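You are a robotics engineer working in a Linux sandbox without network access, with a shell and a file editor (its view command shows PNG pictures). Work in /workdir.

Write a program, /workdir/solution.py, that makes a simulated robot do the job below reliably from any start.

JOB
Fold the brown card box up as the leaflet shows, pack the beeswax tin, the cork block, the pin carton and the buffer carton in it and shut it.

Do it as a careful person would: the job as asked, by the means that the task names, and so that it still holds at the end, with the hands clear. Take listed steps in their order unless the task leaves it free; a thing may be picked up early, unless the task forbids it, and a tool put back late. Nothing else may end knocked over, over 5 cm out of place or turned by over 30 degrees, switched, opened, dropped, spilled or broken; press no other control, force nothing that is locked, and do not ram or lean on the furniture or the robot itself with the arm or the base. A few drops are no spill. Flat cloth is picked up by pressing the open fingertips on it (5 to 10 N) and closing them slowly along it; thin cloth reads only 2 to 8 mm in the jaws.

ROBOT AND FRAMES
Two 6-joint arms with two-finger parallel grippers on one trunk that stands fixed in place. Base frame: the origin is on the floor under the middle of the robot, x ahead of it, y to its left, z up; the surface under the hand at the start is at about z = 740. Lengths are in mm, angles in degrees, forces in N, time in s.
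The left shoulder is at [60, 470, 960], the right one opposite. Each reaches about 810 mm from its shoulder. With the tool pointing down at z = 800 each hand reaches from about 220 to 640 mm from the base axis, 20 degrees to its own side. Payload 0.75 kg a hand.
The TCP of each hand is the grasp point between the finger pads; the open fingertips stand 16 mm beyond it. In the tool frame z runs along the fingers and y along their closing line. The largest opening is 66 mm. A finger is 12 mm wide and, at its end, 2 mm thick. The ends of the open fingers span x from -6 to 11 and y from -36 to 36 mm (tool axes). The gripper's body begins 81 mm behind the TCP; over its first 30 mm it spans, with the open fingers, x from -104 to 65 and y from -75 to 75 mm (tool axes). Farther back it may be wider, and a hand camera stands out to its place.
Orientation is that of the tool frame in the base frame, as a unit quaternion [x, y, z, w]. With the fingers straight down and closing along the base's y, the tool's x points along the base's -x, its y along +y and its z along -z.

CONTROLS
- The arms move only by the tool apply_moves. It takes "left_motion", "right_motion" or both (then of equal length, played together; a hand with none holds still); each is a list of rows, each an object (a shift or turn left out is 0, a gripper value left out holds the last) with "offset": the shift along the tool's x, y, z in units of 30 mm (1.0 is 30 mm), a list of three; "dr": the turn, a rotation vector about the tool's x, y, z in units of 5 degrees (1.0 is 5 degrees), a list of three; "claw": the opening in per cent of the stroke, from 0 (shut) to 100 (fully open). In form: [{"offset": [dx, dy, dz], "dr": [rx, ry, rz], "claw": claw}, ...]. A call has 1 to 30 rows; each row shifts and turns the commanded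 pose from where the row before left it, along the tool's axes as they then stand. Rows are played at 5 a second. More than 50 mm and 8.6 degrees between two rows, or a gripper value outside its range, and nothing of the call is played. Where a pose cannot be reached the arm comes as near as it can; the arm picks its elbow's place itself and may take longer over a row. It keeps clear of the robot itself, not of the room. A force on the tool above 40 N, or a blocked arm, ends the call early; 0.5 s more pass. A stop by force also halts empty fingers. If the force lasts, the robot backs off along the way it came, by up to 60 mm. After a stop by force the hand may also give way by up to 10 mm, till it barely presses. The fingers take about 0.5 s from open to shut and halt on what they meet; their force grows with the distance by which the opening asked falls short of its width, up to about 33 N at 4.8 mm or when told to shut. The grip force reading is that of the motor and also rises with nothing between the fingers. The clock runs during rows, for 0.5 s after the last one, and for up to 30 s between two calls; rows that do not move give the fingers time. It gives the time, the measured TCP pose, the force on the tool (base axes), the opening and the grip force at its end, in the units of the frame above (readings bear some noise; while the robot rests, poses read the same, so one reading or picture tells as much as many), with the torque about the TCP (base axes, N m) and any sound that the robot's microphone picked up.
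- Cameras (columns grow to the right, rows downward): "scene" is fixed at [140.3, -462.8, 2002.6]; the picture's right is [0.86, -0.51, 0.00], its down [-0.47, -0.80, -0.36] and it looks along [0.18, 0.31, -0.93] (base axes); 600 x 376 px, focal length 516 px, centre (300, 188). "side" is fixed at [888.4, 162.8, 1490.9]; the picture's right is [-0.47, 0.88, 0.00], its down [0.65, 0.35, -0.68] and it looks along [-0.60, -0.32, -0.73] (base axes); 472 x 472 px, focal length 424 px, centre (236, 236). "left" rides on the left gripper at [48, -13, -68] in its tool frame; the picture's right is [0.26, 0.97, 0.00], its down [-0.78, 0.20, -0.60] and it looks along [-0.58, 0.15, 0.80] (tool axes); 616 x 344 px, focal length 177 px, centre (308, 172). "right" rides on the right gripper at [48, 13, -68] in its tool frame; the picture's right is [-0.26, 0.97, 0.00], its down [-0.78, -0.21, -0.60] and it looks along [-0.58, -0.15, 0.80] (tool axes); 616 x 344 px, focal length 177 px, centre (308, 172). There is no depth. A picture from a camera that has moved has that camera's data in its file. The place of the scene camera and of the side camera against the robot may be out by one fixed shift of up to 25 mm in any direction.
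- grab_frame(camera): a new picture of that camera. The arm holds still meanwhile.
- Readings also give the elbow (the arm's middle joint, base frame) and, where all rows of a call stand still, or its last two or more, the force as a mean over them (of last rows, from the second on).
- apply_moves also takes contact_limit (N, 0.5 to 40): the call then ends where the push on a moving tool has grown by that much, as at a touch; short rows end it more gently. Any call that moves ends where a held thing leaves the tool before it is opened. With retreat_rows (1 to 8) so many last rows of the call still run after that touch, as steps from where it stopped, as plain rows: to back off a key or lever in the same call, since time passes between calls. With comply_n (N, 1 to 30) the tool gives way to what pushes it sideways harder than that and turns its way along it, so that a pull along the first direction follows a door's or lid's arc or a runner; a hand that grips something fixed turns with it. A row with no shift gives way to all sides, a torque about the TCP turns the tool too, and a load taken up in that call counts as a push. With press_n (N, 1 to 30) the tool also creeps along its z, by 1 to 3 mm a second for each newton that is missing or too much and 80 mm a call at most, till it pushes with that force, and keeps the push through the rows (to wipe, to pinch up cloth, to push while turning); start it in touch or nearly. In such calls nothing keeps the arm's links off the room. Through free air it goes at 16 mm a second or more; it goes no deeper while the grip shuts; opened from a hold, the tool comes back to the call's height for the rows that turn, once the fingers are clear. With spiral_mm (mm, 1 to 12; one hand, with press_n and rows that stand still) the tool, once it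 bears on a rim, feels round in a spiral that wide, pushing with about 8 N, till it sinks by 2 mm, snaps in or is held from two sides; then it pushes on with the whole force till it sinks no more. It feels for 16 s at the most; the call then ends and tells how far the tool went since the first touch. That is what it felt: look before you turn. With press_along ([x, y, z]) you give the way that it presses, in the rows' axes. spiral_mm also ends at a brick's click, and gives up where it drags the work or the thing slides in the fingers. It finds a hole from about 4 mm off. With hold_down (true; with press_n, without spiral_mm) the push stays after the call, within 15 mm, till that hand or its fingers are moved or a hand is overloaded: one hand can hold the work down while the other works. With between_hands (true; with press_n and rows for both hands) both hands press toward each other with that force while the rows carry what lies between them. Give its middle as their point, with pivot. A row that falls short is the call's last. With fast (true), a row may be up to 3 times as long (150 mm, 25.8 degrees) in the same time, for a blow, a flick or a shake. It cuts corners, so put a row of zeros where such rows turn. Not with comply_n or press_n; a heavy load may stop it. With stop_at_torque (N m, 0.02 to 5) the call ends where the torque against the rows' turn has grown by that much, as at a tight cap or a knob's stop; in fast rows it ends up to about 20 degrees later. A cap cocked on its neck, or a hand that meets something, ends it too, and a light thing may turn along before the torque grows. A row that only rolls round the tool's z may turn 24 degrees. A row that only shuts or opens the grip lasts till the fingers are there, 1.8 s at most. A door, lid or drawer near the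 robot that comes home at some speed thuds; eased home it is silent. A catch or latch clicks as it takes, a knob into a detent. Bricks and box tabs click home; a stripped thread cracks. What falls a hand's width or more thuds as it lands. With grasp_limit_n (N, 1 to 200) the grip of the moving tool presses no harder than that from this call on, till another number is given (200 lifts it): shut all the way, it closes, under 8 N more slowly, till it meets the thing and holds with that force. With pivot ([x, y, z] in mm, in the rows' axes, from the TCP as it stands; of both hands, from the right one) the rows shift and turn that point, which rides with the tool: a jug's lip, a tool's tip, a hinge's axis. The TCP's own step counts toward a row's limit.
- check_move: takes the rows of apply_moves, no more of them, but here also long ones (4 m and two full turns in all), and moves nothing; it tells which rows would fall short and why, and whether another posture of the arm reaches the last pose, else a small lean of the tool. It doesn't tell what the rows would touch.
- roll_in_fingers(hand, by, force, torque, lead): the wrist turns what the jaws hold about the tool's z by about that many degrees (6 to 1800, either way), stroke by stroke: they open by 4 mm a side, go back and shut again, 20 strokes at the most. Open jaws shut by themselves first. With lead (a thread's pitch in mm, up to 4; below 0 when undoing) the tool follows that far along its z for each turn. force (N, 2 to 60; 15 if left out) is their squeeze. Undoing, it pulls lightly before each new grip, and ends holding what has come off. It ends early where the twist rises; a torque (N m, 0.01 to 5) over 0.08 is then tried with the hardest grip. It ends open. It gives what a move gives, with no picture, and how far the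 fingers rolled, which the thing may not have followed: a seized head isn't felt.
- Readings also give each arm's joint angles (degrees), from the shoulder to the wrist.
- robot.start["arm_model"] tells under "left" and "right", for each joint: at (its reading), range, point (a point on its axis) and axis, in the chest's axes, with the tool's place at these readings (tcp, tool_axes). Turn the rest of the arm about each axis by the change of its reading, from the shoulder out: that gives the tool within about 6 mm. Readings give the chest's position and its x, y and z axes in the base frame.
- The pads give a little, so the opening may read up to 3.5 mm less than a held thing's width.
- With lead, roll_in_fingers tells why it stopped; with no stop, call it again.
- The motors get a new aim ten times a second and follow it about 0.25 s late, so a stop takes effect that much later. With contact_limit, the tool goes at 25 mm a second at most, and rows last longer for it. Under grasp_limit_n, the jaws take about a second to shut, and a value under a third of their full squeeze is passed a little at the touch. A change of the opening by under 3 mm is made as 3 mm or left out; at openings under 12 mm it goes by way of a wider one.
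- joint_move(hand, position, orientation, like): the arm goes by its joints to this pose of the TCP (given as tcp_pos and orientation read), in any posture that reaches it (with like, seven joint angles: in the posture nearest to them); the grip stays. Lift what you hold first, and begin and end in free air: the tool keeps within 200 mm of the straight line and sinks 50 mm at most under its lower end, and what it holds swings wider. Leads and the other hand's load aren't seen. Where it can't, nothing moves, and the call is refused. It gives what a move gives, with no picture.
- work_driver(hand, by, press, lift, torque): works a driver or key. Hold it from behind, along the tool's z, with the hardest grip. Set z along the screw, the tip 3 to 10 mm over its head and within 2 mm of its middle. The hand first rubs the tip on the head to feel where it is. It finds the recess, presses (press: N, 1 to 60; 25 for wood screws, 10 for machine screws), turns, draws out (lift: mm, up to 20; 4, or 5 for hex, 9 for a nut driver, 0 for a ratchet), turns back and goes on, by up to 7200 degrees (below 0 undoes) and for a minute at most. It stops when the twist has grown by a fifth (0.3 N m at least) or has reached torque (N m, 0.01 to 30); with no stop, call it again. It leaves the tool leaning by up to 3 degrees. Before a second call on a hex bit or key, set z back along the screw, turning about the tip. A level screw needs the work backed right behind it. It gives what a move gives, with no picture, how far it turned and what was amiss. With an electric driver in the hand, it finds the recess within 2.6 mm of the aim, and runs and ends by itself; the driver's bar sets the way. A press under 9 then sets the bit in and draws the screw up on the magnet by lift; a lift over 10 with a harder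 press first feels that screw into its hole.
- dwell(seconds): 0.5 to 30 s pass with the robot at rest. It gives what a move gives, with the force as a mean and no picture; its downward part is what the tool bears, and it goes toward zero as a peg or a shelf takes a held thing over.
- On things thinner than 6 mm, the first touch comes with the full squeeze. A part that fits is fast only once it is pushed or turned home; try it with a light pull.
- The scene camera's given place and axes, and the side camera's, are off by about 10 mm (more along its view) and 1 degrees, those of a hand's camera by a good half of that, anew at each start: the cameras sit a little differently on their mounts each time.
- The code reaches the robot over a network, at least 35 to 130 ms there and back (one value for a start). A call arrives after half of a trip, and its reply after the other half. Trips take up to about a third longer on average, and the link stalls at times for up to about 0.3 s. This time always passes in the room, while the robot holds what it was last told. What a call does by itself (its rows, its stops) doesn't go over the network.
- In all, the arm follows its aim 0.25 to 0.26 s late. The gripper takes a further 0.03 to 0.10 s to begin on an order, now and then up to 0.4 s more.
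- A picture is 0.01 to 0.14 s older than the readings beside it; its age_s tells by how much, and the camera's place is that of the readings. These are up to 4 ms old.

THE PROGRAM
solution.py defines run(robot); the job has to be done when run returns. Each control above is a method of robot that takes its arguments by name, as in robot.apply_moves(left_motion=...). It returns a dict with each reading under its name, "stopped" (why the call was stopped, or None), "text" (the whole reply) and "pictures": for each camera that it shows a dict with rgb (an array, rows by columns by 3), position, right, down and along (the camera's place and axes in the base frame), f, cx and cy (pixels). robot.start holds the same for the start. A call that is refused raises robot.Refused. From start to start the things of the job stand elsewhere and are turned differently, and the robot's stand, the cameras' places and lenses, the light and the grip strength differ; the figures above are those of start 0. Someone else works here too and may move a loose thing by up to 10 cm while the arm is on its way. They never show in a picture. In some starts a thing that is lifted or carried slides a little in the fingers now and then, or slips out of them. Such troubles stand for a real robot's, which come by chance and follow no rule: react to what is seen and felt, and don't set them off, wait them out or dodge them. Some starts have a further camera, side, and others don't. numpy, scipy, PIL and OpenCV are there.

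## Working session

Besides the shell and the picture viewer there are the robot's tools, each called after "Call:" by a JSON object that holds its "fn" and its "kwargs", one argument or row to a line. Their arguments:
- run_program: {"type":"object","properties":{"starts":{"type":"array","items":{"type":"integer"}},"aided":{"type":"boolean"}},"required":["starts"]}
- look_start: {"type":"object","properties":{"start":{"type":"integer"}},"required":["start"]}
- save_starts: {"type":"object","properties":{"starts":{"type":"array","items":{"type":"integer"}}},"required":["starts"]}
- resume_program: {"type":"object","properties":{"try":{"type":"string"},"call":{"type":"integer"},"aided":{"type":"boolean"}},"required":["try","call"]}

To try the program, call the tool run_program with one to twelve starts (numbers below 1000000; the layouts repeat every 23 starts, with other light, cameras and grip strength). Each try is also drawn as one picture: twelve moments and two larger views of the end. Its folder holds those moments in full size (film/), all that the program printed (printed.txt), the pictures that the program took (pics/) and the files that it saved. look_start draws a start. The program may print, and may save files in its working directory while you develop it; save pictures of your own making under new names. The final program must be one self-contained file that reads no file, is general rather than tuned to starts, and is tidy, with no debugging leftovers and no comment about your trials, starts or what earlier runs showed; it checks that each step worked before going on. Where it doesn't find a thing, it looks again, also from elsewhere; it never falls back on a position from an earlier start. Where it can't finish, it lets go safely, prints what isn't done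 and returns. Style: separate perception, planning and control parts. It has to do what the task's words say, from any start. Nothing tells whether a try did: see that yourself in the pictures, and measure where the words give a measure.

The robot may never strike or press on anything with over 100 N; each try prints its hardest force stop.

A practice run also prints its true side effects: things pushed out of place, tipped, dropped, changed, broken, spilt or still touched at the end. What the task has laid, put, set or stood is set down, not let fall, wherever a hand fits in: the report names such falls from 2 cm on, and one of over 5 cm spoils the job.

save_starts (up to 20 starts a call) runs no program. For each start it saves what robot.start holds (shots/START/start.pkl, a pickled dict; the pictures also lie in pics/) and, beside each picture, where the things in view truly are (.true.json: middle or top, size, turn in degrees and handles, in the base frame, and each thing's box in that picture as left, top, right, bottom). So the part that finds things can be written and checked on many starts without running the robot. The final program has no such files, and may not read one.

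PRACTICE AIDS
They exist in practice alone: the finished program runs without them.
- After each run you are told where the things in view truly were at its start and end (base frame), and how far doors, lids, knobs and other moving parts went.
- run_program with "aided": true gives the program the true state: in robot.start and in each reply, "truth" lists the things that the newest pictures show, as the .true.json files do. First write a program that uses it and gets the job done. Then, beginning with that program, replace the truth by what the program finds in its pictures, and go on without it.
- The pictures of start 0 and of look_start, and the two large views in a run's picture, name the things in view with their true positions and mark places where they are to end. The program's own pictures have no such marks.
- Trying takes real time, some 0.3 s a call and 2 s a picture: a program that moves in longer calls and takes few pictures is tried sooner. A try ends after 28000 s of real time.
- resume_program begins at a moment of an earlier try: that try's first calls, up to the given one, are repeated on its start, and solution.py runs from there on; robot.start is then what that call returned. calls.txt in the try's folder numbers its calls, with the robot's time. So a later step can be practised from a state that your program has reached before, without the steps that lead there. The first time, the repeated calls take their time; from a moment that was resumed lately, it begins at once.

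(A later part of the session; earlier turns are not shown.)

```bash
cd /workdir && sed -n 1,335p ex.py
```

```text
from dv import *
def tool(lx,ly,close):
    """fingers leaning by lx, ly degrees toward +X, +Y; close = direction of the tool's y"""
    z=unit([np.tan(np.radians(lx)),np.tan(np.radians(ly)),-1]); y=unit(np.array(close,float)-z*(z@close))
    return np.column_stack([np.cross(y,z),y,z])
class X:
    def __init__(s,robot,n0=0,run=None):
        s.spy=Spy(robot,n0); s.rig=Rig(s.spy); s.spy.rig=s.rig; s.snap={}
        if run:
            import glob
            s.rig.arms,T=pickle.loads(pickle.load(open(glob.glob('/workdir/runs/%s*/snap.pkl'%run)[0],'rb'))[n0]); s.spy.T={**T,**s.spy.T}
            s.rig.take(robot.start)
        s.loc()
    def mark(s):
        s.snap[s.spy.n]=pickle.dumps((s.rig.arms,s.spy.T)); pickle.dump(s.snap,open('snap.pkl','wb'))
    def loc(s):
        if getattr(s.spy,'onlid',0): return s.lidframe()
        s.c,y=s.spy.box(); s.B=turn(EZ,y)
    def g(s,p,R,gap=0,F=(0,0,0),finger=0):
        """finger: direction (box frame) that picks the finger whose tip is at p"""
        p=np.array(p,float)
        if not np.isscalar(finger): p=p-np.sign(R[:,1]@finger)*gap/2*R[:,1]
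        return Goal(s.c+s.B@p,s.B@R,gap,s.B@np.array(F,float))
    def mv(s,tag='',**kw):
        s.spy.tag=tag; s.ok(s.rig.move({h:kw.pop(h) for h in HANDS if h in kw},**kw))
    def pl(s,tag='',**kw):
        s.spy.tag=tag; s.ok(s.rig.place({h:kw.pop(h) for h in HANDS if h in kw},**kw))
    def ok(s,v):
        if not v: s.pic('scene','left','right'); raise Failed('stopped')
        s.mark()
    def pic(s,*cams):
        for c in cams: s.spy.grab_frame(camera=c)
        s.spy.save(); s.mark()
    def sync(s):
        for h in HANDS:
            a=s.rig[h]; s.rig.jump(h,Goal(a.tip+[0,0,5],a.rot,a.gap))
        s.spy.grab_frame(camera='scene'); s.loc(); log(s.spy.state(True))
    def feel(s,tag,h,*a,**kw):
        s.spy.tag=tag; return s.rig.feel(h,*a,**kw)
    def hold(s,h,p,R,F=20):
        p=vec(p[0],p[1],3); a=s.rig[h]
        s.pl('hold',**{h:s.g(p+[0,0,7],R)})
        s.spy.tag='touch'; s.rig.land(h); s.spy.tag='press'; s.rig.press(h,F)
        s.loc()
    def lift(s,h,z=70):
        a=s.rig[h]; g=replace(a.goal,force=np.zeros(3))
        s.pl('lift',within=9,**{h:[g,g.moved(vec(0,0,740+z-g.tip[2]))]})
    def scoop(s,h,hinge,out,r,k,tilt=10,N=10,tops=(14,28,45),ly=0):
        hinge=vec(hinge[0],hinge[1],0); out=np.array(out,float); a=s.rig[h]; s.spy.finger={h:out}
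        R=tool(-tilt*out[0],-tilt*out[1]+ly,EY if out@EX==0 else -EX*SIGN[h]); P=hinge+(r+7)*out
        e=lambda th:s.B@(out*cosd(th)+EZ*sind(th))
        F=lambda th:(1.0+0.8*k*min(th,7.5+0.425*th)/r*1000)*e(th+90)-N*e(th)
        for i in range(4):
            s.loc()
            s.pl('over',**{h:[s.g(P+40*EZ,R,66,finger=out),s.g(P+7*EZ,R,66,finger=out)]})
            s.spy.tag='land'; s.rig.land(h); z0=a.tip[2]
            s.feel('slide',h,a.goal.moved(-11*e(0)),step=1.5,rest=2)
            s.mv('load',**{h:a.adopt(-N*e(0)-2*EZ)}); p0=a.tip; t=0
            for top in tops:
                g=a.goal
                s.mv('arc%d'%top,step=4,**{h:[replace(g.moved(r*(e(u)-e(t))),force=F(u)) for u in np.linspace(t,top,4)]})
                p=a.tip-p0+r*e(0); p[2]=a.tip[2]-z0; t=np.degrees(np.arctan2(p[2],p@e(0))); rr=np.hypot(p[2],p@e(0)); log('   t %.0f r %.1f'%(t,rr))
                held=rr>r-7
                if not held: log('SLIPPED'); break
            g=replace(a.goal,force=np.zeros(3))
            s.pl('off',within=9,step=10,**{h:[g.moved(8*e(0)),g.moved(22*e(0)+10*EZ)]})
            if held: return
        s.ok(False)
    def sweep(s,h,hinge,out,r0,k,peak,stops=(),r=33,wait=0,tilt=30,ly=0):
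        hinge=vec(hinge[0],hinge[1],1.5); out=np.array(out,float); a=s.rig[h]; s.spy.finger={h:out}
        R=tool(-tilt*out[0],-tilt*out[1]+ly,EY if out@EX==0 else -EX*SIGN[h])
        s.pl('over',**{h:[s.g(hinge+(r0+10)*out+25*EZ,R,66,finger=out)]})
        def at(th,f=1):
            e=out*cosd(th)+EZ*sind(th); n=-out*sind(th)+EZ*cosd(th)
            return s.g(hinge+r*e-1.5*n,R,66,f*(k*(7.5+0.425*th)/r*1000*np.clip((th-10)/40,0,1)*n),out)
        s.mv('under',step=6,**{h:[s.g(hinge+(r0+8)*out+3*EZ,R,66,finger=out),at(6)]})
        t0=6; s.at=at
        for b in (*stops,peak):
            s.mv('arc%d'%b,step=6,**{h:[at(t) for t in np.linspace(t0,b,int((b-t0)/10)+2)[1:]]}); t0=b
        if wait: s.spy.dwell(seconds=wait)
        s.pl('back',within=9,step=12,**{h:[at(t,0) for t in np.linspace(peak,55,5)]+[at(55,0).moved(s.B@(8*out+50*EZ))]})
        s.spy.finger={}
    def take_hold(s,h,X0=0,Y0=45,F=23):
        sg=SIGN[h]; o=OTHER[h]; Rh=tool(0,20*sg,EY)
        s.pl('ready',within=9,**{o:s.g((X0,-sg*Y0,80),Rh),h:s.g((X0,sg*158,80),tool(0,-12*sg,EY),66,finger=sg*EY)})
        s.hold(o,(X0,-sg*Y0),Rh,F)
    def side(s,h,peak=125):
        sg=SIGN[h]; s.take_hold(h)
        s.scoop(h,(0,sg*106.5),sg*EY,43.2,0.0062)
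        s.sweep(h,(0,sg*106.5),sg*EY,43.2,0.0062,peak,wait=30)
        s.lift(OTHER[h])
    def ear(s,h,fx,peak=150,r=30,z=24,lean=4,stops=(),wait=20):
        sg=SIGN[h]; axis=turn(EX,-sg*lean)@EZ; root=vec(fx*58.3,sg*106.5,1.5); R0=turn(EX,-sg*lean)@tool(0,0,EY)
        def at(ph,gap=0,up=0):
            T=turn(axis,-sg*fx*ph); return s.g(root+T@(r*fx*EX)+(z+up)*axis,T@R0,gap)
        ph0=s.spy.ang(h[0].upper()+('FE' if fx<0 else 'BE'))
        s.pl('over',**{h:[at(ph0,50,50).moved(s.B@(6*sg*EY))]})
        s.mv('down',**{h:[at(ph0,50).moved(s.B@(6*sg*EY))]},step=15)
        s.mv('grip',**{h:[at(ph0,20),at(ph0)]},rest=3)
        for b in (*stops,peak):
            s.mv('ear%d'%b,**{h:[at(p) for p in np.linspace(ph0,b,int((b-ph0)/12)+2)[1:]]}); ph0=b
        s.spy.dwell(seconds=wait)
        s.mv('back',**{h:[at(p) for p in np.linspace(peak,75,4)[1:]]})
        s.mv('open',**{h:[at(75,30)]},rest=3)
        s.pl('up',within=9,**{h:[at(75,30,60)]})
    def pitch(s,top=90,L0=43,Xg=-15,zg=21,F=8,extra=4,xs=(410,395,274)):
        hinge=vec(-61.5,0,1.5); h0=(s.c+s.B@hinge)[0]
        def at(h,ps,gap=0,f=0,up=0,back=False):
            sg=SIGN[h]; S=turn(EX,-sg*10); T=turn(EY,-ps); R=S@tool(-L0,0,EY)
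            p=vec(Xg,sg*106.5,1.5)+zg*S@EZ-up*R[:,2]
            dx=(np.interp(ps,[12,55],[xs[2],xs[1]]) if back else np.interp(ps,[10,36,45,top],[h0,xs[0],xs[0],xs[1]]))-h0
            return s.g(hinge+T@(p-hinge),turn(EY,-np.interp(ps,[15,40],[0,extra]))@T@R,gap,-f*EZ).moved(dx*EX)
        both=lambda fn:{h:fn(h) for h in HANDS}
        s.pl('over',**both(lambda h:[at(h,0,36,up=70)]))
        s.mv('down',step=15,**both(lambda h:[at(h,0,36)]))
        s.mv('grip',rest=3,**both(lambda h:[at(h,0)]))
        a=0
        for b in (28,45,65,top):
            s.mv('pitch%d'%b,swing=4,step=12,**both(lambda h:[at(h,p,0,np.interp(p,[35,70],[0,F])) for p in np.linspace(a,b,5)[1:]])); a=b
        s.pic('side'); s.spy.dwell(seconds=30)
        s.mv('return',swing=4,**both(lambda h:[at(h,p,back=True) for p in np.linspace(top,5,18)[1:]]))
        s.mv('open',rest=2,**both(lambda h:[at(h,5,30,back=True)]))
        s.pl('up',within=9,**both(lambda h:[replace(at(h,15,30,back=True),tip=s.rig[h].goal.tip+[10,0,70])]))
    def roll(s,h,Y=40,rB=26,d=14):
        from p1_model import panel_frames
        sg=SIGN[h]; o=OTHER[h]; Rh=tool(-10,22*sg,EY); R=lambda l:tool(l,-10*sg,sg*EX)
        s.pl('ready',within=9,**{o:s.g((22,-sg*52,90),Rh),h:s.g((-90,sg*(Y+20),130),R(-12),66)})
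        s.hold(o,(22,-sg*52),Rh,20); s.spy.finger={h:-EX}; fw0=s.spy.ang('FW')
        def on(fw,al,r,off):
            T,t=panel_frames({'front wall':fw,'wall top':min(al*.7,90),'inner wall':al-min(al*.7,90)})['inner wall']
            return T@vec(-111.1-r,sg*Y,-off)+t,T@EZ
        def edge(fw,F=0,out=0):
            l=np.interp(fw,[fw0,88],[-12,12]); E,n=on(fw,0,39.4,0)
            return s.g(E-d*vec(-sind(l+4),0,cosd(l+4))-out*EX,R(l),66,F*n,-EX)
        def pad(al,l,F):
            B,n=on(84,al,rB,1); return s.g(B,R(l),66,F*n,-EX)
        s.pl('over',**{h:[edge(fw0,0,8).moved(vec(6,0,35)),edge(fw0,0,8)]})
        s.mv('fw',step=6,swing=4,**{h:[edge(t,3) for t in np.linspace(fw0,84,6)]})
        s.mv('p50',step=6,**{h:[pad(15,18,4),pad(30,22,4),pad(50,25,5)]})
        s.mv('p100',step=6,**{h:[pad(70,25,5),pad(90,25,6)]}); s.spy.dwell(seconds=30)
        s.pl('back',within=9,**{h:[pad(60,25,0),pad(30,22,0),pad(30,22,0).moved(vec(-45,0,0)),pad(30,22,0).moved(vec(-50,0,40))]})
        s.pic('side',o); s.loc()
        fw0=s.spy.ang('FW'); al0=s.spy.ang('WT')+s.spy.ang('IW'); s.spy.finger={h:EX}
        def at(fw,al,xA=None,lean=0,off=2,F=0,Fx=0):
            B,n=on(fw,al,rB,off)
            return s.g(B,R(lean),0 if xA is None else np.clip((B[0]-xA)/cosd(lean),0,66),F*n+Fx*EX,EX)
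        s.pl('over',**{h:[at(fw0,al0,None,20,14).moved(40*EZ),at(fw0,al0,None,20,14)]})
        s.mv('a45',step=6,**{h:[at(fw0,al0,None,20,2,2),at((fw0+84)/2,al0+8,None,20,2,3),at(84,al0+18,None,20,2,4)]})
        s.mv('a90',step=6,**{h:[at(84,75,-84,17,1,F=5),at(84,90,-84,15,0,F=6)]})
        s.mv('a120',step=5,**{h:[at(87,105,-74,15,0,F=8),at(90,120,-66,12,0,F=8)]}); s.pic('side',o)
    def tuck(s,h,tag,pts,Y=40,**kw):
        """pts: (inner finger X, z, outer finger X, lean, Fx, Fz)"""
        sg=SIGN[h]; s.spy.finger={h:EX}
        s.mv(tag,step=4,swing=3,**kw,**{h:[s.g((x,sg*Y,z),tool(l,-10*sg,sg*EX),max(0,(x-xa)/cosd(l)),(fx,0,fz),EX) for x,z,xa,l,fx,fz in pts]})
    def unroll(s,h):
        s.tuck(h,'rot',[(-58,19,-58,-8,4,0)],rest=2)
        s.mv('open',rest=2,**{h:replace(s.rig[h].goal,gap=30,force=np.zeros(3))}); s.spy.finger={}
        s.lift(h,100); o=OTHER[h]; s.mv('drag',step=8,**{o:s.rig[o].goal.moved(vec(-28,0,0))}); s.lift(o,100); s.loc()
    def backear(s,h,peak=148,r=37,z=29,wait=20):
        sg=SIGN[h]; o=OTHER[h]; root=vec(58.3,sg*106.5,0); Rh=tool(0,22*sg,EY)
        def at(ph,gap=0,up=0):
            T=turn(EZ,-sg*ph); return s.g(root+T@(r*EX)+(z+up)*EZ,T@tool(15,0,EY),gap)
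        s.pl('ready',within=9,**{o:s.g((-10,-sg*48,90),Rh),h:at(0,36,60)})
        s.hold(o,(-10,-sg*48),Rh,15)
        s.pl('over',**{h:at(0,36,30)})
        s.mv('down',**{h:[at(0,36)]},step=15)
        s.mv('grip',**{h:[at(0)]},rest=3)
        s.mv('ear',**{h:[at(p) for p in np.linspace(0,peak,14)[1:]]})
        s.spy.dwell(seconds=wait)
        s.mv('back',**{h:[at(p) for p in np.linspace(peak,92,6)[1:]]})
        s.mv('open',**{h:[at(92,24)]},rest=3)
        s.pl('up',within=9,**{h:[at(92,24,60)]}); s.lift(o,90)
    def lidframe(s):
        t=s.spy.T['brown card box back wall']; y=-unit(vec(*t['axis'][:2],0)); s.B=np.column_stack([np.cross(y,EZ),y,EZ]); s.c=vec(*t['pivot'][:2],740)-61.5*s.B[:,0]; s.spy.frame=s.c,np.degrees(np.arctan2(s.B[1,0],s.B[0,0]))
    def pitch2(s,top=92,L0=40,Xg=15,zg=22,F=7,hx=288,rest=46):
        hinge=vec(61.5,0,1.5); h0=(s.c+s.B@hinge)[0]
        def at(h,ps,gap=0,f=0,up=0,back=False):
            sg=SIGN[h]; T=turn(EY,ps); R=turn(EX,-sg*3)@tool(L0,0,EY)
            p=vec(Xg,sg*106.5,zg)-up*R[:,2]
            dx=(hx if back else np.interp(ps,[8,50],[h0,hx]))-h0
            return s.g(hinge+T@(p-hinge),T@R,gap,-f*EZ).moved(dx*EX)
        both=lambda fn:{h:fn(h) for h in HANDS}
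        s.pl('high',within=9,**both(lambda h:[s.g((0,SIGN[h]*120,130),tool(10,0,EY),36)]))
        s.pl('over',**both(lambda h:[at(h,0,36).moved(45*EZ)]))
        s.mv('down',step=15,**both(lambda h:[at(h,0,36)]))
        s.mv('grip',rest=3,**both(lambda h:[at(h,0)]))
        a=0
        for b in (20,45,65,top):
            s.mv('pitch%d'%b,swing=4,step=12,**both(lambda h:[at(h,p,0,np.interp(p,[35,70],[0,F])) for p in np.linspace(a,b,5)[1:]])); a=b
        s.pic('side'); s.spy.dwell(seconds=30)
        s.mv('return',swing=4,**both(lambda h:[at(h,p,back=True) for p in np.linspace(top,rest,10)[1:]]))
        s.mv('open',rest=2,**both(lambda h:[at(h,rest,30,back=True)]))
        s.pl('up',within=9,**both(lambda h:[at(h,rest,30,up=70,back=True)]))
    def wing(s,h,peak=140):
        sg=SIGN[h]; o=OTHER[h]; Rh=tool(0,20*sg,EY)
        s.pl('ready',within=9,**{o:s.g((174,-sg*45,80),Rh),h:s.g((174,sg*150,80),tool(0,-12*sg,EY),66,finger=sg*EY)})
        s.hold(o,(174,-sg*45),Rh,23)
        s.scoop(h,(174,sg*102),sg*EY,35,0.0055)
        s.sweep(h,(174,sg*102),sg*EY,35,0.0055,peak,r=26,wait=30,stops=(90,))
        s.lift(o)
    def flap(s,h,peak=130):
        sg=SIGN[h]; o=OTHER[h]; Rh=tool(10,22*sg,EY)
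        s.pl('ready',within=9,**{o:s.g((160,-sg*50,80),Rh),h:s.g((255,sg*40,80),tool(-10,-10*sg,-sg*EX),66,finger=EX)})
        s.hold(o,(160,-sg*50),Rh,23)
        s.scoop(h,(217.5,sg*30),EX,35,0.0065,ly=-10*sg)
        s.sweep(h,(217.5,sg*30),EX,35,0.0065,peak,r=26,wait=30,stops=(90,),tilt=22,ly=-12*sg)
        s.lift(o)
    def touch(s,h,z=-2):
        """sink by position till the tip stalls"""
        a=s.rig[h]; s.mv('sink',step=4,**{h:a.goal.moved(z*EZ)})
        for _ in range(6):
            z0=a.tip[2]; s.mv('sink',**{h:a.goal.moved(-3*EZ)})
            if a.push[2]<-9 or (z0-a.tip[2]<0.7 and a.tip[2]-a.goal.tip[2]>3): return
    def scoop2(s,h,hinge,out,r,M,tilt=10,N=14,tops=(15,30,45),ly=0,back=0.4):
        hinge=vec(hinge[0],hinge[1],0); out=np.array(out,float); a=s.rig[h]; s.spy.finger={h:out}; o=OTHER[h]; b=s.rig[o]
        R=tool(-tilt*out[0],-tilt*out[1]+ly,EY if out@EX==0 else -EX*SIGN[h]); P=hinge+(r+7)*out
        e=lambda th:s.B@(out*cosd(th)+EZ*sind(th))
        F=lambda th:M*min(th/12,1)*(0.7+0.3*th/90)/r*1000*e(th+90)-N*e(th); held0=b.goal
        for i in range(3):
            s.loc()
            s.pl('over',**{h:[s.g(P+40*EZ,R,66,finger=out),s.g(P+7*EZ,R,66,finger=out)]})
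            s.touch(h,-7); z0=a.tip[2]; g=a.adopt(-4*EZ)
            s.mv('slide',step=2,**{h:replace(g.moved(-7*e(0)),force=-4*EZ-3*e(0))})
            s.mv('load',**{h:replace(a.goal,force=-3*EZ-N*e(0)),o:replace(held0,force=held0.force+back*N*e(0))}); p0=a.tip; t=0
            a.adopt(a.goal.force)
            for top in tops:
                g=a.goal
                s.mv('arc%d'%top,step=4,**{h:[replace(g.moved(r*(e(u)-e(t))),force=F(u)) for u in np.linspace(t,top,4)]})
                p=a.tip-p0+r*e(0); p[2]=a.tip[2]-z0; t=np.degrees(np.arctan2(p[2],p@e(0))); rr=np.hypot(p[2],p@e(0)); log('   t %.0f r %.1f'%(t,rr))
                held=rr>r-9
                if not held: log('SLIPPED'); break
            g=replace(a.goal,force=np.zeros(3))
            s.mv('off',step=10,**{h:[g.moved(8*e(0)),g.moved(22*e(0)+10*EZ)],o:held0})
            if held: return
        s.ok(False)
    def sweep2(s,h,hinge,out,r0,M,peak,stops=(),r=26,wait=30,tilt=30,ly=0,t0=6):
        hinge=vec(hinge[0],hinge[1],1.5); out=np.array(out,float); a=s.rig[h]; s.spy.finger={h:out}
        R=tool(-tilt*out[0],-tilt*out[1]+ly,EY if out@EX==0 else -EX*SIGN[h])
        def at(th,f=1):
            e=out*cosd(th)+EZ*sind(th); n=-out*sind(th)+EZ*cosd(th)
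            return s.g(hinge+r*e-1.5*n,R,66,f*(M*(0.7+0.3*th/90)/r*1000*np.clip((th-5)/40,0,1)*n),out)
        if t0<10:
            s.pl('over',**{h:[s.g(hinge+(r0+10)*out+25*EZ,R,66,finger=out)]})
            s.mv('under',step=6,**{h:[s.g(hinge+(r0+8)*out+3*EZ,R,66,finger=out),at(t0)]})
        for b in (*stops,peak):
            s.mv('arc%d'%b,step=6,**{h:[at(t) for t in np.linspace(t0,b,int((b-t0)/10)+2)[1:]]}); t0=b
        if wait: s.spy.dwell(seconds=wait)
        s.mv('back',step=12,**{h:[at(t,0) for t in np.linspace(peak,55,5)]+[at(55,0).moved(s.B@(8*out+50*EZ))]})
        s.spy.finger={}
    def wing2(s,h,peak=135):
        sg=SIGN[h]; o=OTHER[h]; Rh=tool(0,20*sg,EY)
        s.rig.jump(o,s.g((174,-sg*60,90),Rh)); s.rig.jump(h,s.g((174,sg*155,80),tool(0,-12*sg,EY),66,finger=sg*EY))
        s.mv('gap',**{h:replace(s.rig[h].goal,gap=66),o:replace(s.rig[o].goal,gap=0)})
        s.hold(o,(174,-sg*45),Rh,23)
        s.scoop2(h,(174,sg*102),sg*EY,35,0.2)
        s.sweep2(h,(174,sg*102),sg*EY,35,0.2,peak,stops=(60,90))
        s.lift(o)
    def flap2(s,h,Y=40,peak=132,px=305,wait=30):
        sg=SIGN[h]; o=OTHER[h]; Rh=tool(0,22*sg,EY); s.loc(); b0=s.spy.ang('BW'); P=vec(61.5,sg*Y,1.5)
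        u=lambda t:vec(cosd(t),0,sind(t)); R=lambda l,ly=0:tool(l,-sg*ly,sg*EX)
        E=P+191*u(b0)
        s.rig.jump(o,s.g((-15,-sg*55,100),Rh)); s.mv('gap',**{o:replace(s.rig[o].goal,gap=0)})
        s.hold(o,(-15,-sg*55),Rh,15); s.spy.finger={h:EX}
        s.rig.jump(h,s.g(E+[-30,0,45],R(5,15),66)); 
        s.pl('down',within=6,**{h:[s.g(E+[14,0,20],R(3,15),66,finger=EX),s.g(E+[14,0,-26],R(0,15),66,finger=EX)]})
        s.mv('raise',step=12,**{h:[s.g(P+164*u(t)+2*u(t-90),R(np.interp(t,[b0,72],[0,-14]),np.interp(t,[b0,72],[15,0])),66,finger=EX) for t in np.linspace(b0+4,72,5)]})
        s.mv('grip',**{h:[s.g(P+164*u(72)+2*u(-18),R(-16),g,finger=EX) for g in (50,35,20,4)]+[s.g(P+164*u(72),R(-16),0)]},rest=3); s.spy.finger={}
        s.pic('side'); s.lift(o,90); s.pl('away',within=9,**{o:s.g((40,-sg*200,140),Rh)})
        s.flap3(h,Y,peak,px,wait)
    def flap3(s,h,Y=40,peak=132,px=315,wait=30):
        sg=SIGN[h]; P=vec(61.5,sg*Y,1.5); u=lambda t:vec(cosd(t),0,sind(t)); R=lambda l,ly=0:tool(l,-sg*ly,sg*EX)
        p0=(s.c+s.B@vec(61.5,0,0))[0]
        def at(t,fl,gap=0,up=0):
            f=np.interp(fl,[2,15],[0,4])
            return s.g(P+156*u(t)+(8+up)*u(t+fl),R(t+fl-90),gap,-f*EZ*(gap==0)).moved((px-p0)*EX)
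        s.mv('carry',step=15,**{h:at(72,2)})
        for a,b in((72,50),(50,25),(25,3)):
            s.mv('lower',step=15,swing=4,**{h:[at(t,np.interp(t,[3,25,50,72],[peak,85,40,2])) for t in np.linspace(a,b,5)]})
        s.pic('side'); s.spy.dwell(seconds=wait)
        s.mv('back',**{h:[at(2,f) for f in np.linspace(peak,80,6)]})
        s.mv('open',rest=2,**{h:at(2,80,24)}); s.pl('up',within=9,**{h:at(2,80,24,60)})
    def flatten(s,h,peak=168,Y=50,r=27,wait=30):
        sg=SIGN[h]; a=s.rig[h]; H=vec(217.5,sg*Y,1.5); u=lambda t:vec(cosd(t),0,sind(t))
        def at(th,off=1.5,f=1): return s.g(H+r*u(th)-off*u(th+90),tool(np.interp(th,[80,150],[0,15]),-12*sg,sg*EX),0,f*np.interp(th,[80,130,170],[0,9,12])*u(th+90))
        s.pl('over',within=5,**{h:[at(80,22).moved(50*EZ),at(80,22)]})
        for a0,b in((80,130),(130,peak)): s.mv('flat',step=6,**{h:[at(t) for t in np.linspace(a0,b,5)]})
        s.spy.dwell(seconds=wait)
        s.mv('back',step=12,**{h:[at(t,4,0) for t in np.linspace(peak,90,5)]+[at(90,10,0).moved(50*EZ)]})
    def tip(s,h,Y=50,px=350,top=44):
        sg=SIGN[h]; P=vec(61.5,sg*Y,1.5); u=lambda t:vec(cosd(t),0,sind(t)); fl=s.spy.ang('FLAP'); p0=(s.c+s.B@vec(61.5,0,0))[0]
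        def at(t,gap=0,up=0):
            f=fl+3
            return s.g(P+156*u(t)+(14+up)*u(t+f),tool(t+f-90,0,sg*EX),gap).moved(np.interp(t,[10,top],[0,px-p0])*EX)
        s.pl('over',**{h:at(0,30,50)}); s.mv('down',step=15,**{h:at(0,30)}); s.mv('grip',rest=3,**{h:at(0)})
        s.mv('tip',step=15,**{h:[at(t) for t in np.linspace(0,top,8)]})
        s.mv('open',rest=2,**{h:at(top,30)}); s.pl('up',within=9,**{h:at(top,30,50)}); s.spy.onlid=0; s.loc()
    def shut(s,h,Y=45,z=3):
        sg=SIGN[h]; o=OTHER[h]; s.loc(); P=vec(61.5,sg*Y,1.5); u=lambda t:vec(cosd(t),0,sind(t)); b0=s.spy.ang('BW'); R=lambda l:tool(l,0,sg*EX)
        Rh=tool(25,24*sg,EY); s.rig.jump(o,s.g((-20,-sg*80,110),Rh)); s.mv('gap',**{o:replace(s.rig[o].goal,gap=0)})
        s.hold(o,(5,-sg*58),Rh,12); s.spy.finger={h:EX}; H=P+157*u(b0)
        s.rig.jump(h,s.g(H+[-20,0,70],R(0)))
        s.pl('down',within=6,**{h:[s.g(H+[14,0,45],R(0),66,finger=EX),s.g(H+[14,0,-16],R(0),66,finger=EX)]})
        s.mv('raise',step=12,**{h:[s.g(P+157*u(t)+[2,0,-16],R(np.interp(t,[55,88],[0,-18])),66,np.interp(t,[b0,90],[0,2])*u(t+90),finger=EX) for t in np.linspace(b0+2,88,8)]})
        def at(g,gap=23,l=None,F=None,b=90):
            e=u(180-g); l=np.interp(g,[0,15,35,90],[-5,0,22,-26]) if l is None else l
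            F=np.interp(g,[0,40,60,85],[4,4,4,3])*u(np.interp(g,[0,40,85],[-95,-100,-130])) if F is None else F
            return s.g(P+43.2*u(b)+100*e+1.5*u(90-g),R(l),gap,F,finger=EX)
        s.mv('vee',step=8,**{h:[at(84,66,F=-2*EX),at(84,40,F=-2*EX),at(84,23,F=-2*EX),at(80)]},rest=2); s.pic('side')
        g=replace(s.rig[o].goal,force=np.zeros(3)); s.pl('leave',within=9,**{o:[g,g.moved(-120*g.rot[:,2])]}); s.pl('leave',within=9,**{o:s.g((-40,-sg*200,160),Rh)})
        a=80
        for b in (60,40,25,15,8,0):
            s.mv('lid%d'%b,step=8,swing=4,**{h:[at(t) for t in np.linspace(a,b,4)]}); a=b
        s.pic('side'); s.mv('press',**{h:at(0,F=-12*EZ)},rest=2); s.spy.dwell(seconds=10); s.pic('side')
        s.mv('ease',**{h:at(0,F=0*EZ)},rest=2); s.mv('ease',**{h:at(8,F=0*EZ)},rest=2);  s.mv('ease',**{h:at(25,F=0*EZ)},rest=2)
        s.pl('up',within=9,**{h:s.rig[h].goal.moved(60*EZ)}); s.spy.dwell(seconds=10)
    def shut2(s,h,Y=45,F=14):
        sg=SIGN[h]; o=OTHER[h]; s.loc(); P=vec(61.5,-sg*Y,1.5); u=lambda t:vec(cosd(t),0,sind(t)); b0=s.spy.ang('BW')
        Rh=tool(0,55*sg,-sg*EX); b=s.rig[o]; T=vec(-18,-sg*94,46)
        s.rig.jump(o,s.g(T+[0,-sg*20,60],Rh)); s.pl('over',**{o:s.g(T+[0,0,8],Rh,36)})
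        s.touch(o,-8); b.adopt(-4*EZ); s.rig.press(o,F); s.loc()
        R=lambda ly:tool(0,-sg*ly,EY); H=P+157*u(b0)
        s.rig.jump(h,s.g(H+[-10,0,70],R(25))); s.mv('gap',**{h:replace(s.rig[h].goal,gap=0)})
        s.pl('down',within=6,**{h:[s.g(H+[24,0,45],R(25)),s.g(H+[24,0,-20],R(25))]})
        s.mv('raise',step=12,**{h:[s.g(P+157*u(t)+[11,0,-20],R(25),0,np.interp(t,[b0,90],[0,2])*u(t+90)) for t in np.linspace(b0+2,90,8)]})
        def at(g,F=None,ly=None):
            F=3*u(np.interp(g,[0,45,90],[-100,-115,-170])) if F is None else F
            return s.g(P*[1,np.interp(g,[10,45],[0,1]),1]*0+P+43.2*EZ+93*u(180-g)+1.5*u(90-g)+np.interp(g,[74,90],[5.5,10])*EX,R(25),0,F)
        s.mv('lid70',step=8,**{h:[at(t) for t in np.linspace(88,70,4)]}); s.mv('lid48',step=8,**{h:[at(t) for t in np.linspace(70,48,4)]}); s.pic('side')
        g=replace(b.goal,force=np.zeros(3)); s.pl('leave',within=9,**{o:[g,g.moved(6*EZ),g.moved(-60*g.rot[:,2]+10*EZ)]})
        a=48
        for c in (35,25,15,8,0):
            s.mv('lid%d'%c,step=8,swing=4,**{h:[at(t) for t in np.linspace(a,c,4)]}); a=c
        s.pic('side'); s.mv('press',**{h:at(0,F=-12*EZ)},rest=2); s.spy.dwell(seconds=10); s.pic('side')
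        s.mv('ease',**{h:at(0,F=0*EZ)},rest=2); s.mv('ease',**{h:at(8,F=0*EZ)},rest=2);  s.mv('ease',**{h:at(25,F=0*EZ)},rest=2)
        s.pl('up',within=9,**{h:s.rig[h].goal.moved(60*EZ)}); s.spy.dwell(seconds=10)
```

```bash
cd /workdir && cat dv.py pv.py t1.py solution.py L mont.py col.py
```

```text
"""development harness: logs every call"""
import sys,pickle,os
sys.path.insert(0,'/workdir/src')
from p0_base import *
import p3_control as C
from p3_control import Goal,Rig
np.set_printoptions(precision=1,suppress=True,linewidth=200)
SHORT={'left side':'LS','right side':'RS','left front ear':'LFE','right front ear':'RFE','left back ear':'LBE','right back ear':'RBE','front wall':'FW','wall top':'WT','inner wall':'IW','back wall':'BW','lid':'LID','lid flap':'FLAP','left lid wing':'LW','right lid wing':'RW'}
_log=open('log.txt','w')
def log(*a):
    _log.write(' '.join(str(x) for x in a)+'\n'); _log.flush()
def f(v,n=0): return '('+','.join('%.*f'%(n,x) for x in v)+')'
class Spy:
    def __init__(s,robot,n0=0):
        s.r=robot; s.start=dict(robot.start); s.Refused=robot.Refused; s.n=n0; s.T={}; s.rig=None; s.tag=''; s.old={}; s.pics=[]; s.quiet=False; s.finger={}; s.rec=[]; s.onlid=0
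        if 'arm_model' not in s.start: s.start['arm_model']=pickle.load(open('/workdir/shots/0/start.pkl','rb'))['arm_model']
        s.upd(s.start)
    def upd(s,r):
        s.now={t['name']:t for t in r.get('truth',[])}; s.T.update(s.now)
    def ang(s,k):
        n=[a for a,b in SHORT.items() if b==k][0]; return s.T.get('brown card box '+n,{}).get('now',0.)
    def box(s):
        b=s.T['brown card box']; return vec(b['centre'][0],b['centre'][1],740.),b['yaw']+90
    def state(s,all=False):
        new={}
        b=s.T.get('brown card box')
        if b: new['box']='%g,%g,%g/y%g/t%g'%(*b['centre'],b['yaw']+90,b['tilt'])
        for k,v in SHORT.items():
            if 'brown card box '+k in s.T: new[v]=('%.1f' if 0.4<abs(s.T['brown card box '+k]['now'])<20 else '%.0f')%(s.T['brown card box '+k]['now']+1e-3)
        o=' '.join('%s=%s'%(k,v) for k,v in new.items() if (all or s.old.get(k,'0')!=v) and not (v=='-0' and s.old.get(k,'0')=='0'))
        s.old={k:('0' if v=='-0' else v) for k,v in new.items()}; return o
    def __getattr__(s,name):
        fn=getattr(s.r,name)
        def call(**kw):
            r=fn(**kw); s.n+=1; s.upd(r); o='#%d %s'%(s.n,s.tag); s.tag=''
            open('text.txt','a').write('#%d %s\n'%(s.n,r['text']))
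            if name=='grab_frame':
                o+=' pic '+kw['camera']
                if s.rig: s.pics.append(dict(n=s.n,cam=kw['camera'],pic=r['pictures'][kw['camera']],truth=dict(s.T),now=list(s.now),reading={k:v for k,v in s.rig.reading.items() if k not in('pictures','text','truth','arm_model')}))
            elif s.rig:
                for h in HANDS:
                    if h+'_motion' in kw or kw.get('hand')==h:
                        a=s.rig[h]; R=Rotation.from_quat(r[h+'_orientation']).as_matrix(); tip=np.array(r[h+'_tcp_pos'])+16*R[:,2]+a.shift
                        c,y=s.frame if s.onlid else s.box() if 'brown card box' in s.T else (np.zeros(3),0); B=turn(EZ,-y)
                        fg=s.finger.get(h); off=0 if fg is None else np.sign(R[:,1]@B.T@fg)*r[h+'_grip_width']/2*R[:,1]
                        o+=' %s%s e%s P%s %s'%(h[0].upper(),f(B@(tip+off-c),1 if fg is not None else 0),f(B@(tip-a.goal.tip),1),f(-B@np.array(r[h+'_wrist_force'])),'' if r[h+'_grip_width']>64.5 or r[h+'_grip_width']<1 else 'w%.0f'%r[h+'_grip_width'])
                extra=[l for l in r['text'].split('\n') if l and not l.startswith(('left_','right_','left joints','right joints','time','chest','stops so','stopped'))]
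                o+=' '+' '.join(extra)[:200]
            st=s.state()
            if s.rig and name=='apply_moves':
                s.rec.append({h:dict(c=s.rig[h].command,s=s.rig[h].slip.copy(),Fff=s.rig[h].goal.force,moved=h+'_motion' in kw,opt=[k for k in kw if 'motion' not in k],stopped=r['stopped'],**{k:r[h+'_'+k] for k in('tcp_pos','orientation','wrist_force','moment','joint angles')}) for h in HANDS})
            if not s.quiet or r['stopped']: log(o,'|',st,(r['stopped'] or '')[:160])
            return r
        return call
    def save(s): pickle.dump((s.start['arm_model'],s.rec),open('rec.pkl','wb')); pickle.dump(s.pics,open('pics.pkl','wb'))
"""offline perception helpers"""
import sys,glob,pickle,time
sys.path.insert(0,'/workdir/src')
from p2_see import *
np.set_printoptions(precision=1,suppress=True,linewidth=200)
TN={n:'brown card box '+n.replace(' wing',' lid wing').replace('flap','lid flap') for n in CREASES}
def truebox(T):
    b=T['brown card box']; ang={n:T.get(TN[n],{}).get('now',0.) for n in CREASES}
    if b['tilt']>20:
        t=T['brown card box back wall']; y=-unit(vec(*t['axis'][:2],0)); x=np.cross(y,EZ)
        return Box(vec(*t['pivot'][:2],740)-61.5*x,np.degrees(np.arctan2(x[1],x[0])),ang,'lid')
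    return Box(vec(*b['centre'][:2],740),b['yaw']+90,ang)
def tippose(p):
    h=p['cam']; R=Rotation.from_quat(p['reading'][h+'_orientation']).as_matrix(); return np.array(p['reading'][h+'_tcp_pos'])+16*R[:,2],R
def draw(match,txt='',sc=1,also=None):
    im=cv2.resize(match.view.rgb[...,::-1],None,fx=sc,fy=sc,interpolation=cv2.INTER_CUBIC); st,seen=match.strength()
    if also is not None:
        for u,v in also.pixels: cv2.circle(im,(int((u+.5)*sc),int((v+.5)*sc)),0,(255,255,0))
    for (u,v),s,ok in zip(match.pixels,st,seen):
        if ok: cv2.circle(im,(int((u+.5)*sc),int((v+.5)*sc)),0,(255,0,0) if s>0.4 else (0,0,255))
    cv2.putText(im,txt,(3,14),0,0.45,(0,0,0),3); cv2.putText(im,txt,(3,14),0,0.45,(255,255,255),1); return im
def mont(ims,cols,name='v/a.png'):
    h=max(i.shape[0] for i in ims); w=max(i.shape[1] for i in ims)
    ims=[cv2.copyMakeBorder(i,0,h-i.shape[0],0,w-i.shape[1],0) for i in ims]
    while len(ims)%cols: ims.append(np.zeros_like(ims[0]))
    cv2.imwrite(name,np.vstack([np.hstack(ims[i:i+cols]) for i in range(0,len(ims),cols)]))
from pv import *
P=pickle.load(open('runs/068_start%s/pics.pkl'%sys.argv[1],'rb')); ims=[]
for p in P[3::2]:
    v=View(p['pic']); tip,R=tippose(p); t=time.time(); m=EdgeMaps(v.rgb); t1=time.time()
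    f=fit_box(v,tip,truebox(p['truth']),[7,7,7,2.5,2.5,2.5],[.01,.01,.01],{},m)
    print(p['n'],f.values[:6],f.doubts[:6],'%.0f'%f.worth,'%.2f %.0f'%f.support(),'%.1f %.1f'%(t1-t,time.time()-t1))
    ims.append(draw(f.match,str(p['n'])))
ims.append(cv2.cvtColor((m.maps.max(0)*255).astype(np.uint8),cv2.COLOR_GRAY2BGR))
mont(ims,3)
import sys; sys.path.insert(0,'/workdir')
from ex import *
def run(robot):
    x=X(robot); x.spy.quiet=True; rig=x.rig; x.mark=lambda:None
    x.spy.save_=x.spy.save; x.spy.save=lambda:None
    park={h:Goal(vec(260,SIGN[h]*680,1000),turn(EZ,SIGN[h]*35)@tool(0,0,EY),66) for h in HANDS}
    rig.place({h:rig[h].glide(park[h]) for h in HANDS},within=9)
    x.pic('scene','left','right'); x.loc(); log(x.spy.state(True))
    x.B=turn(EZ,np.clip(x.spy.box()[1],-10,10))
    def poses(sg): return [((60,sg*130,250),tool(0,0,EY),66),((20,sg*110,230),tool(0,-10*sg,sg*EX),66),((0,sg*125,70),tool(0,-10*sg,EY),66),((0,sg*100,70),tool(0,-30*sg,EY),66),
        ((-60,sg*110,90),tool(0,0,EY),50),((-15,sg*110,80),tool(-43,0,EY),36),((15,sg*110,80),tool(40,0,EY),36),((174,sg*125,70),tool(0,-10*sg,EY),66),((90,sg*115,90),tool(15,0,EY),36),((-20,sg*100,90),tool(15,-10*sg,sg*EX),66),((60,sg*130,250),tool(0,0,EY),66)]
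    for i in range(11):
        try:
            x.pl('p',within=9,**{h:rig[h].glide(x.g(*poses(SIGN[h])[i])) for h in HANDS}); x.pic('left','right')
            log(i,[(np.round(rig[h].tip-rig[h].goal.tip),np.degrees(rig[h].q[4]).round()) for h in HANDS])
        except Failed as e: log(i,e)
    x.spy.save_()
#!/bin/bash
d=$(ls -d /workdir/runs/${1:-}* | tail -1); cat $d/log.txt
import sys,cv2,glob,numpy as np
# usage: mont.py run out cols scale name... ; name = prefix of pic e.g. 003_right or index list
run=sorted(glob.glob('runs/%s*'%sys.argv[1]))[-1]; cols=int(sys.argv[2]); sc=float(sys.argv[3])
fs=[]
for n in sys.argv[4:]:
    crop=None
    if '@' in n: n,c=n.split('@'); crop=[int(v) for v in c.split(',')]
    for f in sorted(glob.glob(f'{run}/pics/{n}*.png')+glob.glob(f'{run}/{n}*.png')): fs.append((f,crop))
ims=[]
for f,crop in fs:
    im=cv2.imread(f)
    if crop: im=im[crop[1]:crop[3],crop[0]:crop[2]]
    im=cv2.resize(im,None,fx=sc,fy=sc,interpolation=cv2.INTER_CUBIC if sc>1 else cv2.INTER_AREA)
    cv2.putText(im,f.split('/')[-1][:-4],(3,14),0,0.5,(0,0,255),1); ims.append(im)
h=max(i.shape[0] for i in ims); w=max(i.shape[1] for i in ims)
ims=[cv2.copyMakeBorder(i,0,h-i.shape[0],0,w-i.shape[1],0) for i in ims]
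while len(ims)%cols: ims.append(np.zeros_like(ims[0]))
cv2.imwrite('v/a.png',np.vstack([np.hstack(ims[i:i+cols]) for i in range(0,len(ims),cols)])); print(len(fs),'pics')
import sys; sys.path.insert(0,'/workdir/src')
from p1_model import *
NAMES={'LS':'left side','RS':'right side','LFE':'left front ear','RFE':'right front ear','LBE':'left back ear','RBE':'right back ear','FW':'front wall','WT':'wall top','IW':'inner wall','BW':'back wall','LID':'lid','FLAP':'flap','LW':'left wing','RW':'right wing'}
BACK={v:k for k,v in NAMES.items()}
def tool(lx,ly,close):
    z=unit([np.tan(np.radians(lx)),np.tan(np.radians(ly)),-1]); y=unit(np.array(close,float)-z*(z@close))
    return np.column_stack([np.cross(y,z),y,z])
def boxpts(x,y,h,st=4):
    ax=[np.linspace(a,b,int(abs(b-a)/st)+2) for a,b in(x,y,h)]; G=np.stack(np.meshgrid(*ax,indexing='ij'),-1)
    m=np.zeros(G.shape[:3],bool); m[[0,-1]]=m[:,[0,-1]]=True; m[:,:,[0,-1]]=True
    return G[m]*[1,1,-1]
def grip(gap):
    P={}
    for n,s in(('f+',1),('f-',-1)):
        o=[]
        for h in np.arange(0,87,2.):
            w=min(5.5+.287*h,25); o.append(boxpts((-w,w),(gap/2+.07*h,gap/2+2+.42*h),(h,h),2))
        o=np.vstack(o); w=np.minimum(5.5-.287*o[:,2],25)
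        o=o[(abs(abs(o[:,0])-w)<1e-6)|(abs(o[:,1]-gap/2+.07*o[:,2])<1e-6)|(abs(o[:,1]-gap/2-2+.42*o[:,2])<1e-6)]
        P[n]=np.unique(o,axis=0)*[1,s,1]
    P['body']=boxpts((-37,37),(-77,77),(87,120)); P['cam']=boxpts((40,65),(-25,25),(86,110)); P['d405']=boxpts((-105,-60),(-22,22),(103,155)); P['wrist']=boxpts((-60,37),(-35,35),(120,230))
    return P
def pdist(p,outline):
    o=outline; a=o; b=np.roll(o,-1,0); d=b-a
    t=np.clip(np.einsum('nij,ij->ni',p[:,None,:2]-a,d)/(d*d).sum(1),0,1); e=np.linalg.norm(p[:,None,:2]-a-t[...,None]*d,axis=2).min(1)
    r=p[:,None,:2]-a; cr=d[:,0]*r[...,1]-d[:,1]*r[...,0]; ins=(cr>0).all(1)|(cr<0).all(1)
    dz=abs(p[:,2]-1.5)-1.5
    return np.where(ins,dz,np.hypot(e,np.maximum(dz,0)))
def cloud(tip,R,gap,finger=None):
    tip=np.array(tip,float)
    if finger is not None: tip=tip-np.sign(R[:,1]@finger)*gap/2*R[:,1]
    return {n:p@R.T+tip for n,p in grip(gap).items()}
def check(C,ang={},xb=330,lim=15,pose=None,other=None):
    F=panel_frames({NAMES[k]:v for k,v in ang.items()}); out=[]
    for n,p in C.items():
        q=p if pose is None else (p-pose[1])@pose[0]
        for k,pan in PANELS.items():
            R,t=F[k]; d=pdist((q-t)@R,pan.outline).min()
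            if d<lim: out.append('%s/%s %.0f'%(n,BACK.get(k,k),d))
        dx=p[:,0]-(180-xb); dz=np.maximum(46-p[:,2],p[:,2]-110); d=np.where((dx<0)&(dz<0),np.maximum(dx,dz),np.hypot(np.maximum(dx,0),np.maximum(dz,0))).min()
        if d<lim+10: out.append('%s/PLAT %.0f'%(n,d))
        if p[:,2].min()<lim and n[0]!='f': out.append('%s/TABLE %.0f'%(n,p[:,2].min()))
    if other:
        from scipy.spatial import cKDTree
        T=cKDTree(np.vstack(list(other.values())))
        for n,p in C.items():
            d=T.query(p)[0].min()
            if d<lim+15: out.append('%s/HAND %.0f'%(n,d))
    return ', '.join(out)
import pickle
from p3_control import Chain
from scipy.spatial import cKDTree
_m=pickle.load(open('/workdir/shots/0/start.pkl','rb'))
CH={h:Chain(_m['arm_model'][h],np.array(_m['chest position'])) for h in HANDS}
def ik(h,tip,R,box=(335,-60,0)):
    B=turn(EZ,box[2]); q,m=CH[h].inverse(vec(box[0],box[1],740)+B@np.array(tip,float),B@R,CH[h].rest); q=np.degrees(q)
    return 'MISS%.0f'%m if m>1 else 'el%.0f w%.0f r%.0f'%(q[2],q[4],q[5])
def dist(A,B):
    T=cKDTree(np.vstack(list(B.values()))); return min((round(T.query(p)[0].min()),n) for n,p in A.items())
```

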